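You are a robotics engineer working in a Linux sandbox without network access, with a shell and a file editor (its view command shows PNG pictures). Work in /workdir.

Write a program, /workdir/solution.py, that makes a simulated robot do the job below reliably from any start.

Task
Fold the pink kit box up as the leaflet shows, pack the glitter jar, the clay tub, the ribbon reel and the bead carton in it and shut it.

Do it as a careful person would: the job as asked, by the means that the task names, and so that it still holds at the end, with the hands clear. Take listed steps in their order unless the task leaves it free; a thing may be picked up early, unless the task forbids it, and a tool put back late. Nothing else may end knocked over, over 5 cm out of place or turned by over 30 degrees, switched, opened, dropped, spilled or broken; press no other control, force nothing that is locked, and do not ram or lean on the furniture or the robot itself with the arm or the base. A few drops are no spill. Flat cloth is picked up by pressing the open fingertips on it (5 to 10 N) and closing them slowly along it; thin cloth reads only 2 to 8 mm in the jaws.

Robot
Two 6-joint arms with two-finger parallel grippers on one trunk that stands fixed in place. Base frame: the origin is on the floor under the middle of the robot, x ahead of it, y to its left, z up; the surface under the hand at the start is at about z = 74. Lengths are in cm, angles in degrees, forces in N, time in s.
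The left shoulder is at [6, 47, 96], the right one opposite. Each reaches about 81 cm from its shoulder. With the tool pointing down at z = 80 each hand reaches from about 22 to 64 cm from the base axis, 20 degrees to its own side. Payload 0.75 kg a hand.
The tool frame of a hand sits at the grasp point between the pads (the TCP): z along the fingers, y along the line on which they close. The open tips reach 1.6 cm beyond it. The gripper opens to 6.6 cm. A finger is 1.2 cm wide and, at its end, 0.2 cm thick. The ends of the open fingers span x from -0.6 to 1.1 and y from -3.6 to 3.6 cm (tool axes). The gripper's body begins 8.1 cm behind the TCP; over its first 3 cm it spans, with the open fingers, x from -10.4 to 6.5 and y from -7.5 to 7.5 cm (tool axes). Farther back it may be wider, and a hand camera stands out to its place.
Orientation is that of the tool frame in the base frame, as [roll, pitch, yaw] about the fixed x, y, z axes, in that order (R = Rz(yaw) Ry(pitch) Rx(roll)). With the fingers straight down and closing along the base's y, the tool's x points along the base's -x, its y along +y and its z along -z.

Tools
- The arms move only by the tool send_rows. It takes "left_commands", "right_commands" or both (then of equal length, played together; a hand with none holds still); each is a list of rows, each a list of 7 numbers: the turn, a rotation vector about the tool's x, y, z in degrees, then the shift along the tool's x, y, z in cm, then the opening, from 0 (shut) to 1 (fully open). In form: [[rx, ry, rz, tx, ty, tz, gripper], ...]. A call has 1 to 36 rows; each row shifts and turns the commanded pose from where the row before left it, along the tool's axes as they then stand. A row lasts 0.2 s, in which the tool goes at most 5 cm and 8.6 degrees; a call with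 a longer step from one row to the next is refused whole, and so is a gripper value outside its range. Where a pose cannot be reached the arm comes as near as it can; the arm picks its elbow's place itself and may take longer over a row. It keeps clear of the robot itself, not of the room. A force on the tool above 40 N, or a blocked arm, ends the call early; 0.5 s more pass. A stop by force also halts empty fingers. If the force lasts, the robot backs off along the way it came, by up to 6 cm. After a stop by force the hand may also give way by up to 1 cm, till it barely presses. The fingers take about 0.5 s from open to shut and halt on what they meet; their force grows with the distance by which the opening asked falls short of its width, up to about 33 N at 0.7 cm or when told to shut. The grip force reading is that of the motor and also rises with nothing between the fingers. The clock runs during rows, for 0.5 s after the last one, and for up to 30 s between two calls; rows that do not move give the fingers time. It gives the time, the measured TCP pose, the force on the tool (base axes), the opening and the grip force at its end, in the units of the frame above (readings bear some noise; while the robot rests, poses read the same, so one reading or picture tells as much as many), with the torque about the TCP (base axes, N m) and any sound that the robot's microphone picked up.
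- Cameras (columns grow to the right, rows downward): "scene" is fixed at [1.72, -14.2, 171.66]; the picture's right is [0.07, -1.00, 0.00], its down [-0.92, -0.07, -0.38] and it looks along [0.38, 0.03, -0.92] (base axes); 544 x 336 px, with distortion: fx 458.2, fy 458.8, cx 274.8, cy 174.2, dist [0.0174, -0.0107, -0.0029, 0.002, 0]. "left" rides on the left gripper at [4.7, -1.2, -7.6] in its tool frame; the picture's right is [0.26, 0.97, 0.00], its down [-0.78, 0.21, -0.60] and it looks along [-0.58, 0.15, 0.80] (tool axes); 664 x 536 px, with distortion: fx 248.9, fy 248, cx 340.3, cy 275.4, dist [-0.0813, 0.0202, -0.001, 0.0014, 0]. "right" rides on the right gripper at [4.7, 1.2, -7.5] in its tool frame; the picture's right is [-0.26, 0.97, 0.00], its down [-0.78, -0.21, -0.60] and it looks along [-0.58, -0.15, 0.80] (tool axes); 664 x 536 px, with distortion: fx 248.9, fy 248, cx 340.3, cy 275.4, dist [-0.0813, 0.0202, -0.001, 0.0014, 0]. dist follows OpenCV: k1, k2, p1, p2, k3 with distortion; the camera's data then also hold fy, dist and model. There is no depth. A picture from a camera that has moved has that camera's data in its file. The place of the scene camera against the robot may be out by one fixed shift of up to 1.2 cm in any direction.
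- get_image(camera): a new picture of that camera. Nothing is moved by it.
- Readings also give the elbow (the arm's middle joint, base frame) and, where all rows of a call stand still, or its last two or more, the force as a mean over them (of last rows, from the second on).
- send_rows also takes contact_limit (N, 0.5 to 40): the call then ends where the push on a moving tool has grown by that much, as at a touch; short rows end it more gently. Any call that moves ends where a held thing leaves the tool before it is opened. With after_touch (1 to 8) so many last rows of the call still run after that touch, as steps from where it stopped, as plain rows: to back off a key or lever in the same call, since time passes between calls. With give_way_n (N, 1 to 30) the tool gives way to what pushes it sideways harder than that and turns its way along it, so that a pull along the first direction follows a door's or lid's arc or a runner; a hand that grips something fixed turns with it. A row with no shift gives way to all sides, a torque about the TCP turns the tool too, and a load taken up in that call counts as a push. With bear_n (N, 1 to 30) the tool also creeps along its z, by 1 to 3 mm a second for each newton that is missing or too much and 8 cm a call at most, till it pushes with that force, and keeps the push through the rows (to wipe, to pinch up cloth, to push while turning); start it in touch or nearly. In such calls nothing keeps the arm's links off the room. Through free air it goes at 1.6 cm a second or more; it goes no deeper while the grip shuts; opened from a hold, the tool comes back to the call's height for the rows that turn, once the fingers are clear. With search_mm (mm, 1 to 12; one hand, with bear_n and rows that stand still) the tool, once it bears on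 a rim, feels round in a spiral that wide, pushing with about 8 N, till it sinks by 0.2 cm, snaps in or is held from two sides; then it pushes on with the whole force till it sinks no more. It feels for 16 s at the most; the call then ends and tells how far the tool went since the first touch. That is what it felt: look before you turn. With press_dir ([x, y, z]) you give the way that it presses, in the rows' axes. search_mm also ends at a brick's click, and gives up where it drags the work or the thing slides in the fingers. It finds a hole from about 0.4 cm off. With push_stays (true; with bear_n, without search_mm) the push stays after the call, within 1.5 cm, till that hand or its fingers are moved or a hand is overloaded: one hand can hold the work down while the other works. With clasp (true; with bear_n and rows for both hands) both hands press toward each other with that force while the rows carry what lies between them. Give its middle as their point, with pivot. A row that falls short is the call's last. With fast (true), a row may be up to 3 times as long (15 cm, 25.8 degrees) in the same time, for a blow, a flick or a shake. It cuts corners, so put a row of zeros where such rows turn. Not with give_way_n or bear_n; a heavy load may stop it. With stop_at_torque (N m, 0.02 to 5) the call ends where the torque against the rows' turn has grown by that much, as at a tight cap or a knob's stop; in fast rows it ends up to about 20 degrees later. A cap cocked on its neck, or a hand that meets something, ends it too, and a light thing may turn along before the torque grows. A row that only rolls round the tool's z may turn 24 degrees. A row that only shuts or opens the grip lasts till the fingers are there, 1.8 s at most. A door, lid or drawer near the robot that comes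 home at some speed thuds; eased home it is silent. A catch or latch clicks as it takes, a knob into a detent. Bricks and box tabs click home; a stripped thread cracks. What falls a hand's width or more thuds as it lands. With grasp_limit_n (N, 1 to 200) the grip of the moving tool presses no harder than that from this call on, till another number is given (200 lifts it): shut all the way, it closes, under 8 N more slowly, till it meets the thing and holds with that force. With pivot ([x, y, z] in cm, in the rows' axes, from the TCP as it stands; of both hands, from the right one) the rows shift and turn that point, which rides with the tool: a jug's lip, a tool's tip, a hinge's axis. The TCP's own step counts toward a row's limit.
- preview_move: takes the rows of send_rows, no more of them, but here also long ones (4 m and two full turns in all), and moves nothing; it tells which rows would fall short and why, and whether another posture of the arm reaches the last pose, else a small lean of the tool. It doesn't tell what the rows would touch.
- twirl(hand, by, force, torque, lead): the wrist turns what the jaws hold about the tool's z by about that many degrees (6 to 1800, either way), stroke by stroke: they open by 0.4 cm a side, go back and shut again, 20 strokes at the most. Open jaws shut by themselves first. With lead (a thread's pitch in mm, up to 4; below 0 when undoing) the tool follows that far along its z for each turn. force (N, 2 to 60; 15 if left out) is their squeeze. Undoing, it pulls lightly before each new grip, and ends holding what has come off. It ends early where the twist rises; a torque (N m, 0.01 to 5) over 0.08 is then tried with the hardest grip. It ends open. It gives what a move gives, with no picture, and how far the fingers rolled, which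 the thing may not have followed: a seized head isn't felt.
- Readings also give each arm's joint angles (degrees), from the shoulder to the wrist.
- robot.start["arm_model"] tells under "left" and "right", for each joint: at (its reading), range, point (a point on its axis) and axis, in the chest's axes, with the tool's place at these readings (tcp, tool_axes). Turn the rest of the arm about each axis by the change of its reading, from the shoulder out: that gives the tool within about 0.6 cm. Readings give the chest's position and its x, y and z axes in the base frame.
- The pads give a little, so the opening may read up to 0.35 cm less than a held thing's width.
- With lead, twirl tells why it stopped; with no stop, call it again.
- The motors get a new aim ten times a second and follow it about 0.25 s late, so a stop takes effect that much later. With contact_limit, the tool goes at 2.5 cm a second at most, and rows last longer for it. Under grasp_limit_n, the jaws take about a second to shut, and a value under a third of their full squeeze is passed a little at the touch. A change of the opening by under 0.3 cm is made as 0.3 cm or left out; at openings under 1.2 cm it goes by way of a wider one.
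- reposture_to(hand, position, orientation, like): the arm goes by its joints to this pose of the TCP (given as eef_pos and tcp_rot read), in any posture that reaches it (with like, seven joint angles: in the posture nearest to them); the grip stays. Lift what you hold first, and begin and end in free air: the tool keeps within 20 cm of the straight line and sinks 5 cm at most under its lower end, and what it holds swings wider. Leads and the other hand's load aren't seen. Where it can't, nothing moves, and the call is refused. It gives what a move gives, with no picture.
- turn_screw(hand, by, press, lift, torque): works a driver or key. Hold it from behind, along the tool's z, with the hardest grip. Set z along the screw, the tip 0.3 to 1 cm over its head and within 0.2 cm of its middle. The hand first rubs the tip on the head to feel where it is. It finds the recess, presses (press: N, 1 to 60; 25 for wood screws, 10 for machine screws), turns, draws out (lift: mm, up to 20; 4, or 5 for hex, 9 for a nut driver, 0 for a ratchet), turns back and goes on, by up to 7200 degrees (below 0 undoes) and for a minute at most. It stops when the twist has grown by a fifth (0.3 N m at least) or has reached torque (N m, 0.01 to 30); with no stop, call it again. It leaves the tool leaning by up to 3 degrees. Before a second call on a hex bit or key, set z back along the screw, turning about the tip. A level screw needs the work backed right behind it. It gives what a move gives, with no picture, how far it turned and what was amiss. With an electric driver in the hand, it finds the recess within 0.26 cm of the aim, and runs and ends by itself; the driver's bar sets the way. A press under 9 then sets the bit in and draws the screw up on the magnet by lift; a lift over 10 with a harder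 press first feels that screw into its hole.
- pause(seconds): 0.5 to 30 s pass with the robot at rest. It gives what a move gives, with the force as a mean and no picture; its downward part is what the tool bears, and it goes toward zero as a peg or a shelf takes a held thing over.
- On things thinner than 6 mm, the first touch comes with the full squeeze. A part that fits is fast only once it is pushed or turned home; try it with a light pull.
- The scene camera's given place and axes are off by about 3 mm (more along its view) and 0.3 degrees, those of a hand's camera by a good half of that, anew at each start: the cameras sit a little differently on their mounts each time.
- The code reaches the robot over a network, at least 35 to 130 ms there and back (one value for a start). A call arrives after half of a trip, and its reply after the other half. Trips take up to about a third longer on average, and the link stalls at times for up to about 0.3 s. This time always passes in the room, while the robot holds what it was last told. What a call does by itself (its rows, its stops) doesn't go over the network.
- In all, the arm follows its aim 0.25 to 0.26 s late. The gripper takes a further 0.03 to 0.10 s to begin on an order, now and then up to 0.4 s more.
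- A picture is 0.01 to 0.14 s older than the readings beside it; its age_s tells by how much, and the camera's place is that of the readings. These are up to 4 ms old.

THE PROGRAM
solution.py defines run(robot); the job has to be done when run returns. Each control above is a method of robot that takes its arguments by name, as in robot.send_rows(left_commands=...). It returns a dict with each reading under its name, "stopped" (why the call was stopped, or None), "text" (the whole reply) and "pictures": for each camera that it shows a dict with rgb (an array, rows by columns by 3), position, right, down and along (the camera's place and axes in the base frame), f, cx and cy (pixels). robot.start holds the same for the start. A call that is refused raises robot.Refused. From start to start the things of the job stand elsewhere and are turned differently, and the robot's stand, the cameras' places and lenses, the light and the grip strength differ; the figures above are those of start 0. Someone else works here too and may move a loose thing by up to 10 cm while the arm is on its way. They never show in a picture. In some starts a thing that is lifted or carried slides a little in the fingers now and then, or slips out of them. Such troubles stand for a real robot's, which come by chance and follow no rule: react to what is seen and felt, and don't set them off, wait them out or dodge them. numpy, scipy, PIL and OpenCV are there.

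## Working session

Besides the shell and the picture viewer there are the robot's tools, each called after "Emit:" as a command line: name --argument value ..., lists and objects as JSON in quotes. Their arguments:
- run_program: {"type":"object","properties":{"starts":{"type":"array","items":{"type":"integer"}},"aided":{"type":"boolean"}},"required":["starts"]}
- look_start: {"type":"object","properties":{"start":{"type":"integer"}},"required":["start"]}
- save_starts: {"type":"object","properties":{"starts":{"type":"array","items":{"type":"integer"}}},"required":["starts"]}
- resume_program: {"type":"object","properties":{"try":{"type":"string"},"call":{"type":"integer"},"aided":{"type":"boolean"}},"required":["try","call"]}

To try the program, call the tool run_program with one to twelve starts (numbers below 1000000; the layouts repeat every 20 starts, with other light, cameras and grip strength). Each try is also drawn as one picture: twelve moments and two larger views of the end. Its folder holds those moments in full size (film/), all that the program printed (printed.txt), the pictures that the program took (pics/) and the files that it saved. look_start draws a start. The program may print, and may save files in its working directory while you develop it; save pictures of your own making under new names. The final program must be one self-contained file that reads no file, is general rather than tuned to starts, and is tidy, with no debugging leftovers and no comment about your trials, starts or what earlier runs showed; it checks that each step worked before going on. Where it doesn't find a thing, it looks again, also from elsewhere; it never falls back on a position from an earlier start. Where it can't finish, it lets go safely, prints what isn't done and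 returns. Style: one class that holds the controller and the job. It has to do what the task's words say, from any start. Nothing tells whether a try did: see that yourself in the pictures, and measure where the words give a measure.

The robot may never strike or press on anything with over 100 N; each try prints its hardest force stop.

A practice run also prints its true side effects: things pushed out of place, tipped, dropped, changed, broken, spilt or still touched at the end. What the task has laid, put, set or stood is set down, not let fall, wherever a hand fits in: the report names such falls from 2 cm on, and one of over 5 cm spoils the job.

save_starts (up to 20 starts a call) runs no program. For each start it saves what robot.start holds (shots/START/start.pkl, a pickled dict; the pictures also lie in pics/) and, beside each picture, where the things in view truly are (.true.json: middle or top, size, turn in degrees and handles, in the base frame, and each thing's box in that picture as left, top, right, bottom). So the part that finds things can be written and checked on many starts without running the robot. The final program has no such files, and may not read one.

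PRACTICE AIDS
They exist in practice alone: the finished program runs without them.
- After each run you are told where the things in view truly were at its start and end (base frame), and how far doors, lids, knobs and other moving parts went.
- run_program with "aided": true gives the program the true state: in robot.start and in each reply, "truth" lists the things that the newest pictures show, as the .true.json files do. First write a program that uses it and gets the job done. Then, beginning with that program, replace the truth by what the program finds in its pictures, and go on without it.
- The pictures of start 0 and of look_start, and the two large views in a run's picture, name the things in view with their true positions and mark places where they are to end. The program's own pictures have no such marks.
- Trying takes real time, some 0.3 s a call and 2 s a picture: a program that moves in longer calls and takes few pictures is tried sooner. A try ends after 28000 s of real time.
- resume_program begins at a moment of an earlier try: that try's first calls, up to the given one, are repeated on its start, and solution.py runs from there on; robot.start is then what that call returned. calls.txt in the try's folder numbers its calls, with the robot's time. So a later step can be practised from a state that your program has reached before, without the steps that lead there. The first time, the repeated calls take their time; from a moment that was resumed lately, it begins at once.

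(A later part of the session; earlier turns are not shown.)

Emit:
resume_program --try "062_start36" --call 431 --aided true

```text
start 36: the program ran to its end; ended at 909 s after 42 calls; force stops 0; side effects: none; picture: runs/063_start36/film.png
truly, at the start (base frame, cm): pink kit box middle [36.3, -17.8, 74.1], turned 163.0 degrees; glitter jar middle [38.6, 21.7, 76.5], turned -83.0 degrees; pink kit box inside top [36.2, -18.0, 74.3], turned 163.0 degrees; clay tub middle [39.6, 13.7, 76.4], turned -83.0 degrees; ribbon reel middle [28.7, 20.4, 75.9], turned -83.0 degrees; bead carton middle [29.7, 12.5, 76.0], turned -83.0 degrees; pink kit box front wall middle [39.2, -8.3, 74.1], turned to -0.0 degrees (shut 90.0, open 0.0); pink kit box right side middle [25.8, -14.6, 74.1], turned to 0.0 degrees (shut 90.0, open 0.0); pink kit box right front ear middle [28.9, -4.9, 74.1], turned to -0.0 degrees (shut 90.0, open 0.0); pink kit box wall top middle [40.0, -5.9, 74.1], turned to -0.0 degrees (shut 90.0, open 0.0); pink kit box inner wall middle [40.8, -3.4, 74.1], turned to 0.0 degrees (shut 90.0, open 0.0); kit goods board middle [34.1, 17.1, 74.4], turned -83.0 degrees; pink kit box back wall middle [33.3, -27.3, 74.1], turned to -0.0 degrees (shut 90.0, open 0.0); pink kit box left side middle [46.7, -21.1, 74.1], turned to 0.0 degrees (shut 90.0, open 0.0); pink kit box left front ear middle [49.7, -11.4, 74.1], turned to -0.0 degrees (shut 90.0, open 0.0); pink kit box right back ear middle [22.9, -24.0, 74.1], turned to 0.0 degrees (shut 90.0, open 0.0)
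truly, at the end (base frame, cm): pink kit box middle [36.6, -14.6, 74.1], turned 173.0 degrees; glitter jar middle [38.6, 21.7, 76.5], turned -83.0 degrees; pink kit box inside top [36.6, -14.8, 74.3], turned 173.0 degrees; clay tub middle [39.6, 13.7, 76.4], turned -83.0 degrees; ribbon reel middle [28.7, 20.4, 75.9], turned -83.0 degrees; bead carton middle [29.7, 12.5, 76.0], turned -83.0 degrees; pink kit box left back ear middle [41.8, -22.8, 76.4], turned to 87.3 degrees (shut 90.0, open 0.0); pink kit box right back ear middle [29.6, -21.3, 76.4], turned to 87.1 degrees (shut 90.0, open 0.0); pink kit box left side middle [45.2, -15.7, 76.4], turned to 88.8 degrees (shut 90.0, open 0.0); pink kit box back wall middle [35.4, -24.5, 74.2], turned to 0.0 degrees (shut 90.0, open 0.0); kit goods board middle [34.1, 17.1, 74.4], turned -83.0 degrees; pink kit box wall top middle [37.5, -7.3, 78.7], turned to 80.4 degrees (shut 90.0, open 0.0); pink kit box right side middle [28.0, -13.6, 76.4], turned to 89.1 degrees (shut 90.0, open 0.0); pink kit box inner wall middle [37.4, -7.7, 76.5], turned to 98.6 degrees (shut 90.0, open 0.0); pink kit box front wall middle [37.5, -7.0, 76.4], turned to 89.4 degrees (shut 90.0, open 0.0); pink kit box lid middle [34.3, -33.8, 74.2], turned to -0.0 degrees (shut 90.0, open 0.0)
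truly, parts that move: pink kit box front wall turns from 90 (shut) to 0 (open) degrees: -0 at the start, -1.5 to 91.8 on the way, 89.4 at the end; pink kit box right side turns from 90 (shut) to 0 (open) degrees: 0 at the start, 0 to 144.4 on the way, 89.1 at the end; pink kit box right front ear turns from 90 (shut) to 0 (open) degrees: -0 at the start, -23.3 to 146.4 on the way, 89.6 at the end; pink kit box wall top turns from 90 (shut) to 0 (open) degrees: -0 at the start, -0.1 to 97.5 on the way, 80.4 at the end; pink kit box inner wall turns from 90 (shut) to 0 (open) degrees: 0 at the start, -0.1 to 109.3 on the way, 98.6 at the end; pink kit box back wall turns from 90 (shut) to 0 (open) degrees: -0 at the start, -1.1 to 11.6 on the way, 0 at the end; pink kit box left side turns from 90 (shut) to 0 (open) degrees: 0 at the start, 0 to 142.4 on the way, 88.8 at the end; pink kit box left front ear turns from 90 (shut) to 0 (open) degrees: -0 at the start, -18 to 147.4 on the way, 89.6 at the end
```

Emit:
resume_program --try "062_start36" --call 486 --aided true

```text
start 36: the program ran to its end; ended at 985 s after 35 calls; force stops 0; side effects: none; picture: runs/064_start36/film.png
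truly, at the start (base frame, cm): pink kit box middle [36.3, -17.8, 74.1], turned 163.0 degrees; glitter jar middle [38.6, 21.7, 76.5], turned -83.0 degrees; pink kit box inside top [36.2, -18.0, 74.3], turned 163.0 degrees; clay tub middle [39.6, 13.7, 76.4], turned -83.0 degrees; ribbon reel middle [28.7, 20.4, 75.9], turned -83.0 degrees; bead carton middle [29.7, 12.5, 76.0], turned -83.0 degrees; pink kit box front wall middle [39.2, -8.3, 74.1], turned to -0.0 degrees (shut 90.0, open 0.0); pink kit box right side middle [25.8, -14.6, 74.1], turned to 0.0 degrees (shut 90.0, open 0.0); pink kit box right front ear middle [28.9, -4.9, 74.1], turned to -0.0 degrees (shut 90.0, open 0.0); pink kit box wall top middle [40.0, -5.9, 74.1], turned to -0.0 degrees (shut 90.0, open 0.0); pink kit box inner wall middle [40.8, -3.4, 74.1], turned to 0.0 degrees (shut 90.0, open 0.0); kit goods board middle [34.1, 17.1, 74.4], turned -83.0 degrees; pink kit box back wall middle [33.3, -27.3, 74.1], turned to -0.0 degrees (shut 90.0, open 0.0); pink kit box left side middle [46.7, -21.1, 74.1], turned to 0.0 degrees (shut 90.0, open 0.0); pink kit box left front ear middle [49.7, -11.4, 74.1], turned to -0.0 degrees (shut 90.0, open 0.0); pink kit box right back ear middle [22.9, -24.0, 74.1], turned to 0.0 degrees (shut 90.0, open 0.0)
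truly, at the end (base frame, cm): pink kit box middle [35.8, -15.0, 74.1], turned 175.0 degrees; glitter jar middle [38.6, 21.7, 76.5], turned -83.0 degrees; pink kit box inside top [35.8, -15.1, 74.3], turned 175.0 degrees; clay tub middle [39.6, 13.7, 76.4], turned -83.0 degrees; ribbon reel middle [28.7, 20.4, 75.9], turned -83.0 degrees; bead carton middle [29.7, 12.5, 76.0], turned -83.0 degrees; pink kit box left back ear middle [41.3, -22.9, 76.4], turned to 87.0 degrees (shut 90.0, open 0.0); pink kit box right back ear middle [29.0, -21.9, 76.4], turned to 86.8 degrees (shut 90.0, open 0.0); pink kit box left side middle [44.5, -15.7, 76.4], turned to 88.7 degrees (shut 90.0, open 0.0); pink kit box back wall middle [34.9, -24.8, 74.2], turned to 0.0 degrees (shut 90.0, open 0.0); kit goods board middle [34.1, 17.1, 74.4], turned -83.0 degrees; pink kit box wall top middle [36.4, -7.6, 78.7], turned to 80.0 degrees (shut 90.0, open 0.0); pink kit box right side middle [27.1, -14.2, 76.4], turned to 88.7 degrees (shut 90.0, open 0.0); pink kit box inner wall middle [36.4, -8.0, 76.6], turned to 99.0 degrees (shut 90.0, open 0.0); pink kit box front wall middle [36.5, -7.3, 76.4], turned to 89.4 degrees (shut 90.0, open 0.0); pink kit box lid middle [34.1, -34.2, 74.1], turned to -0.0 degrees (shut 90.0, open 0.0)
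truly, parts that move: pink kit box front wall turns from 90 (shut) to 0 (open) degrees: -0 at the start, -0 to 91.8 on the way, 89.4 at the end; pink kit box right side turns from 90 (shut) to 0 (open) degrees: 0 at the start, 0 to 90 on the way, 88.7 at the end; pink kit box right front ear turns from 90 (shut) to 0 (open) degrees: -0 at the start, -0 to 108.8 on the way, 89.6 at the end; pink kit box wall top turns from 90 (shut) to 0 (open) degrees: -0 at the start, -0 to 97.5 on the way, 80 at the end; pink kit box inner wall turns from 90 (shut) to 0 (open) degrees: 0 at the start, 0 to 109.8 on the way, 99 at the end; pink kit box back wall turns from 90 (shut) to 0 (open) degrees: -0 at the start, -0.4 to 3.5 on the way, 0 at the end; pink kit box left side turns from 90 (shut) to 0 (open) degrees: 0 at the start, 0 to 90 on the way, 88.7 at the end; pink kit box left front ear turns from 90 (shut) to 0 (open) degrees: -0 at the start, -0 to 107.1 on the way, 89.6 at the end
```

```bash
cd /workdir; ./seg 063_start36 440 480; ./seg 064_start36 486 530
```

```text
#440 roll_front l [36.1 -6.7 83.4] e [-0.13 -0.18 -0.01] [-1. 0.8 0.3] F [-3 12 1] w 1.89 0.1 | F-=100 WT=14 IW=10 BW=2 F+=99 tilt=2
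#440 roll_front r [34.8 -21.5 75.9] e [-0.14 -0.13 -0.08] [-0.4 0.2 0.4] F [-6 -6 20] w 0.0 19.2 | 
#441 roll_front l [36. -7.2 82.9] e [-0.12 0.01 -0.26] [-0.9 1.1 0.7] F [-2 13 3] w 2.42 0.0 | FW=92 S-=84 F-=107 WT=26 IW=12 BW=1 F+=105 tilt=1
#441 roll_front r [34.7 -21.5 75.9] e [-0.15 -0.14 -0.08] [-0.4 0.2 0.4] F [-2 -2 14] w 0.0 19.3 | 
#442 roll_front l [35.9 -7.9 82.4] e [-0.16 -0.02 -0.35] [-0.9 1. 0.8] F [-3 13 2] w 2.95 0.2 | F-=108 WT=41 BW=0 F+=107 tilt=0
#442 roll_front r [34.7 -21.5 75.9] e [-0.15 -0.13 -0.11] [-0.4 0.2 0.5] F [-2 -2 14] w 0.0 19.3 | 
#443 roll_front l [35.8 -8.3 81.8] e [-0.16 -0.04 -0.31] [-0.8 1.1 0.7] F [-2 11 3] w 3.5 0.1 | WT=56 F+=106
#443 roll_front r [34.8 -21.5 75.9] e [-0.14 -0.13 -0.11] [-0.4 0.2 0.5] F [-2 -1 14] w 0.0 19.6 | 
#444 roll_front l [35.8 -8.6 81.4] e [-0.18 -0.05 -0.15] [-0.7 1.3 0.7] F [-3 11 4] w 4.03 0.2 | F-=106 WT=65 IW=13 F+=103
#444 roll_front r [34.8 -21.5 75.9] e [-0.14 -0.13 -0.11] [-0.4 0.2 0.5] F [-1 -2 14] w 0.0 19.6 | 
#445 roll_front l [35.8 -8.1 82.1] e [-0.22 -0.17 0.24] [-0.2 0. -0. ] F [4 -13 1] w 4.03 0.3 | FW=89 S-=85 F-=94 WT=60 IW=8 F+=95
#445 roll_front r [34.8 -21.5 75.9] e [-0.14 -0.13 -0.11] [-0.4 0.1 0.5] F [-1 -3 14] w 0.0 19.3 | 
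#446 roll_front l [36. -7.8 80.4] e [0.04 0.51 -0.44] [1.2 0.4 0.2] F [-7 9 5] w 4.05 0.8 | FW=84 S-=89 F-=90 WT=90 IW=12 S+=89 F+=90
#446 roll_front r [34.8 -21.5 75.9] e [-0.13 -0.13 -0.11] [-0.4 0.1 0.5] F [-2 -2 12] w 0.0 19.7 | 
#447 roll_front l [36.1 -7.7 79.7] e [0.11 0.63 -0.2 ] [1.5 0.3 0.3] F [-8 9 9] w 4.29 0.0 | FW=85 S-=90 F-=89 WT=92 IW=22 S+=90
#447 roll_front r [34.8 -21.5 75.9] e [-0.13 -0.13 -0.11] [-0.4 0.1 0.5] F [-2 -1 14] w 0.0 19.5 | 
#448 roll_front l [36.3 -8. 79.3] e [0.34 0.32 0.23] [0.7 -0.1 0.4] F [-2 -2 8] w 4.0 0.3 | FW=86 WT=90 IW=30
#448 roll_front r [34.8 -21.5 75.9] e [-0.1 -0.14 -0.11] [-0.4 0.1 0.4] F [-2 -2 14] w 0.0 19.8 | 
#449 roll_front l [36.3 -7.9 78.1] e [0.28 0.35 -0.05] [0.3 0.3 0.8] F [2 -5 5] w 3.56 0.9 | FW=88 F-=90 WT=97 IW=43
#449 roll_front r [34.8 -21.5 75.9] e [-0.1 -0.13 -0.11] [-0.4 0.1 0.4] F [-2 -3 14] w 0.0 19.4 | 
!! a move ended early: stopped in row 1 (left hand): the held thing left the tool; the commanded pose is now the measured one
#452 roll_front l [36.2 -8.1 77.9] e [0.04 -0.02 0.27] [0.1 -0. 0.2] F [-4 12 0] w 2.62 3.9 | IW=52 BW=1 tilt=1
#452 roll_front r [34.8 -21.4 75.9] e [-0.08 -0.1 -0.09] [-0.2 0. 0.6] F [-4 -3 15] w 0.0 19.7 | 
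!! a move ended early: stopped in row 5 (left hand): the held thing left the tool; the commanded pose is now the measured one
#455 roll_front l [36. -7.9 76.4] e [0.08 -0.02 -0.06] [-0.1 0. 0.1] F [0 3 0] w 2.51 4.8 | FW=89 WT=96 IW=62 BW=0 box=(36.6,-14.5,-7.0) tilt=0
#455 roll_front r [34.8 -21.4 75.9] e [-0.05 -0.06 -0.11] [-0.1 -0. 0.6] F [-2 -2 13] w 0.0 19.2 | 
#456 roll_front l [36.1 -7.2 76.4] e [0. 0.35 -0.44] [1. 0.3 -0.2] F [2 -6 0] w 1.43 24.2 | WT=73 IW=99 S+=89
#456 roll_front r [34.9 -21.4 75.9] e [-0.02 -0.08 -0.13] [0. -0. 0.6] F [-1 -2 14] w 0.0 19.9 | 
#457 roll_front l [36.1 -7.2 76.5] e [0.02 0.32 -0.22] [0.6 0.3 -0.1] F [-6 13 0] w 0.84 22.4 | FW=90 S-=89 WT=72 IW=108 box=(36.7,-14.5,-7.0)
#457 roll_front r [34.9 -21.4 75.9] e [-0.01 -0.09 -0.12] [0. 0. 0.6] F [-1 -2 15] w 0.0 19.5 | 
#458 press_tabs l [36.2 -7.4 76.7] e [0.08 0.12 -0.04] [0.3 0.1 0.2] F [-6 13 2] w 1.39 1.0 | WT=70
#459 press_tabs l [36.2 -7.4 77.2] e [0.14 0.13 -0.41] [0.2 0.1 0.1] F [5 -13 -3] w 1.34 0.1 | 
#460 clamp l [36.2 -7.2 77.2] e [0.13 0.32 -0.41] [0.6 0.1 0.1] F [5 -7 -1] w 0.86 16.6 | WT=71 IW=109
#462 press_tabs l [36.2 -7.2 76.1] e [0.07 0.33 -0.69] [-0.6 2.4 1. ] F [5 -6 15] w 0.9 11.1 heard: click, click | WT=81 IW=100
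#463 pause 
#464 press_tabs l [36.1 -7.2 76.1] e [-0.04 0.01 -0.07] [-0.1 0.4 0.5] F [3 -7 0] w 0.9 10.7 | 
#465 leave_hold l [36.2 -7.2 76.1] e [0.03 0. -0.04] [0. -0.2 0. ] F [2 -4 -2] w 2.99 0.1 | FW=89 WT=80 IW=99
#467 unpin r [34.5 -23.1 84.8] e [0.24 0.23 0.16] [0.3 -0.5 -0.2] F [4 3 -3] w 0.0 19.6 | box=(36.6,-14.6,-7.0)
#473 LOOK 679 0.84 [36.1 -14.5 -6.9] err [-0.5 0.1 0.1] FW=90/89 WT=31/80 IW=6/99 t=909 cpu 16
DONE
#488 travel r [34.5 -19.5 81. ] e [0.06 0.02 0.01] [-0. -0.2 0.4] F [0 0 3] w 0.0 19.4 | box=(35.8,-15.1,-6.0)
#490 approach r [34.4 -19.7 76. ] e [-0.06 -0.17 0.04] [-0.6 -0.5 0.9] F [-8 -5 17] w 0.0 19.9 | FW=52 box=(35.8,-15.0,-6.0)
#493 approach l [35.6 -2.9 81.2] e [0. -0.21 0.17] [-0. 0.1 -0.3] F [1 -2 1] w 5.96 0.1 | box=(35.9,-15.0,-6.0)
#494 start_roll l [35.6 -2.9 81.1] e [0. -0.14 0.04] [-0.2 -0.1 -0.2] F [2 -4 0] w 5.96 0.1 | 
#495 roll_front l [35.4 -5.3 80. ] e [0.09 0.08 -0.02] [0.2 0. 0. ] F [-4 5 2] w 5.96 0.0 | 
#495 roll_front r [34.4 -19.6 76. ] e [-0.02 -0.12 0.04] [-0.5 -0.6 1.1] F [-4 -3 14] w 0.0 20.0 | 
#496 roll_front l [35.1 -8.2 80.6] e [0.01 -0.19 0.67] [-0.6 -0.6 -0.1] F [-1 12 8] w 4.73 3.4 | FW=91 F-=98 WT=52 IW=62 F+=97
#496 roll_front r [34.4 -19.7 76. ] e [0.03 -0.17 0. ] [-0.5 -0.6 1. ] F [-6 -6 17] w 0.0 19.3 | 
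#497 roll_front l [35.3 -7.6 80. ] e [0.13 -0.04 0.12] [-0.3 -0.2 -0. ] F [-1 1 3] w 4.62 1.1 | FW=83 F-=89 S+=85 F+=89
#497 roll_front r [34.5 -19.7 76. ] e [0.04 -0.17 0.01] [-0.5 -0.6 1. ] F [-6 -5 17] w 0.0 19.9 | 
#498 roll_front l [35.2 -8.1 80.1] e [0.07 -0.12 0.22] [-0.4 -0.3 0.2] F [-2 13 1] w 4.71 2.5 | FW=91 F-=93 F+=94
#498 roll_front r [34.5 -19.7 76. ] e [0.04 -0.17 0.01] [-0.5 -0.6 1. ] F [-5 -5 17] w 0.0 19.5 | 
#499 roll_front l [35.1 -8.9 79.8] e [0.07 -0.21 0.26] [-1. -0.1 -0.3] F [-2 12 0] w 4.69 1.7 | 
#499 roll_front r [34.5 -19.7 76. ] e [0.04 -0.17 0.02] [-0.5 -0.6 1. ] F [-5 -5 16] w 0.0 19.6 | 
#500 roll_front l [35.3 -7.3 77.9] e [0.24 0.74 -0.81] [1.3 0.4 0.5] F [-5 5 1] w 4.05 1.2 | FW=87 S-=88 F-=89 WT=60 IW=90 S+=88 F+=89
#500 roll_front r [34.5 -19.7 76. ] e [0.05 -0.16 0.02] [-0.5 -0.6 1. ] F [-5 -3 15] w 0.0 19.6 | 
#501 roll_front l [35.6 -7.5 77.6] e [0.54 0.7 -0.55] [0.4 0.3 1.1] F [-3 10 3] w 3.5 0.7 | FW=88 S-=89 WT=69 IW=92 S+=89 box=(36.0,-15.0,-6.0)
#501 roll_front r [34.5 -19.7 76. ] e [0.06 -0.15 0.02] [-0.5 -0.6 1. ] F [-4 -3 15] w 0.0 19.4 | 
#502 roll_front l [35.1 -8.2 77.2] e [-0.03 0. -0.2 ] [-0. 0.1 -0.2] F [-1 2 3] w 2.82 0.1 | WT=70 IW=86
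#502 roll_front r [34.5 -19.7 76. ] e [0.07 -0.14 0.02] [-0.5 -0.7 0.9] F [-4 -3 14] w 0.0 19.4 | 
#503 roll_front l [34.7 -8.1 76.2] e [-0.41 0. -0.51] [-0.2 0.7 0.2] F [-1 3 1] w 2.53 0.6 | WT=73 IW=88
#503 roll_front r [34.5 -19.7 76. ] e [0.08 -0.14 0.02] [-0.5 -0.7 0.9] F [-6 -3 15] w 0.0 20.1 | 
#504 roll_front l [34.7 -7.4 76.1] e [-0.4 0.08 -0.76] [0.9 0. -1.1] F [5 -13 -6] w 0.99 13.0 | FW=90 S-=88 F-=90 WT=72 IW=108 S+=88 F+=90
#504 roll_front r [34.5 -19.6 76. ] e [0.08 -0.1 0.04] [-0.5 -0.7 0.9] F [-4 -2 15] w 0.0 19.9 | 
#505 roll_front l [34.7 -7.4 76.3] e [-0.5 -0.05 -0.44] [0.2 0.2 -0.3] F [-2 4 0] w 0.84 23.7 | WT=74 IW=107 BW=1 box=(35.9,-14.9,-5.0) tilt=1
#505 roll_front r [34.5 -19.5 76. ] e [0.08 -0.02 0.07] [-0.4 -0.8 1.1] F [-3 -2 13] w 0.0 19.9 | 
#506 press_tabs l [35.1 -7.4 76.6] e [-0.1 -0.02 -0.16] [0.2 -0.2 -0.4] F [-2 0 -1] w 1.32 0.1 | WT=70 IW=108 BW=0 tilt=0
#507 press_tabs l [35.2 -7.6 77.5] e [-0. -0.17 -0.07] [-0.2 -0.3 -0.1] F [5 -11 -3] w 1.32 0.1 | 
#508 clamp l [35.2 -7.4 77.5] e [0.01 -0.05 -0.06] [-0.3 -0.3 -0.1] F [4 -11 1] w 0.88 11.4 | IW=110 box=(35.9,-14.8,-5.0)
#509 clamp l [35.1 -7.4 77.5] e [-0.08 -0.03 -0.07] [-0. -0.2 -0. ] F [-5 10 0] w 0.88 11.6 | WT=71
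#510 press_tabs l [35. -7.4 76.9] e [-0.13 -0. -0.21] [-1.2 2.2 0.6] F [4 -7 16] w 0.92 12.4 heard: click, click | S-=89 WT=80 IW=100 S+=89
#511 pause 
#512 press_tabs l [35. -7.4 76.7] e [-0.04 -0. -0.13] [-0.2 0.1 0.1] F [1 -3 7] w 0.88 11.7 | 
#513 leave_hold l [35. -7.4 76.9] e [-0.03 -0.04 0.11] [0.1 -0.3 -0.2] F [-5 10 2] w 2.97 0.0 | FW=89 IW=99
#515 unpin r [33.8 -22.3 84.3] e [0.21 0.13 0.14] [0.4 -0.4 -0.2] F [3 3 -3] w 0.0 19.4 | box=(35.8,-15.0,-5.0)
#516 ANCHOR l l[0.01 -0.09 0.27 -0.29 -0.07 -0.01] 0.8s None
#521 LOOK 647 0.87 [35.3 -14.8 -5.1] err [-0.5 0.2 -0.1] FW=89/89 WT=96/80 IW=90/99 t=985 cpu 16
DONE
```

```bash
cd /workdir; ./mk; (N=6 timeout 560 python3 dry.py 17 | tail -25 | cut -c1-150) & (N=6 timeout 560 python3 dry.py 3 | tail -25 | cut -c1-150); wait
```

```text
PLACE bend [ 36.  -15.5  -6. ] clear 2.7 r:(-1,0) ease 2.3 l:(20,0,0,0) all 2.2 0s
PLACE hoist [ 38. -20.   6.] clear 3.3 r:(-30,1) leaf 4.7 l:(40,0,0,225) ease 0.9 21s
PLACE start_roll [31.  -9.5  0. ] clear 1.9 l:(0,1) goods 1.9 r:(20,2,-30,270) goods 0.9 3s
PLACE bend [35.  -6.5 24. ] clear 1.5 l:(0,0,1) goods 4.7 r:1 ease 3.4 0s
PLACE shut_lid [34.  -6.5  6. ] clear 3.0 r:1 all 2.5 l:1 ease 2.2 l:(0,-2,1) ease 1.9 0s
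DONE
== 3 41s
PLACE hoist [ 36.  -18.5 -12. ] clear 0.6 r:(-30,1) leaf 1.6 l:(40,0,-30,270) all 0.8 33s
PLACE start_roll [32. -8.  0.] clear 1.8 l:(0,1) goods 2.5 r:(20,2,-30,270) goods 0.9 2s
PLACE bend [ 39.   -6.5 -30. ] clear -0.1 l:(0,10,1) ease 4.3 r:1 leaf 1.0 17s
PLACE bend [35.  -6.5 24. ] clear 1.7 l:(0,0,1) goods 4.7 r:1 ease 3.4 0s
PLACE bend [35.  -6.5  0. ] clear 4.8 l:(0,0,1) goods 4.7 r:1 goods 4.7 0s
DONE
== 17 73s
```

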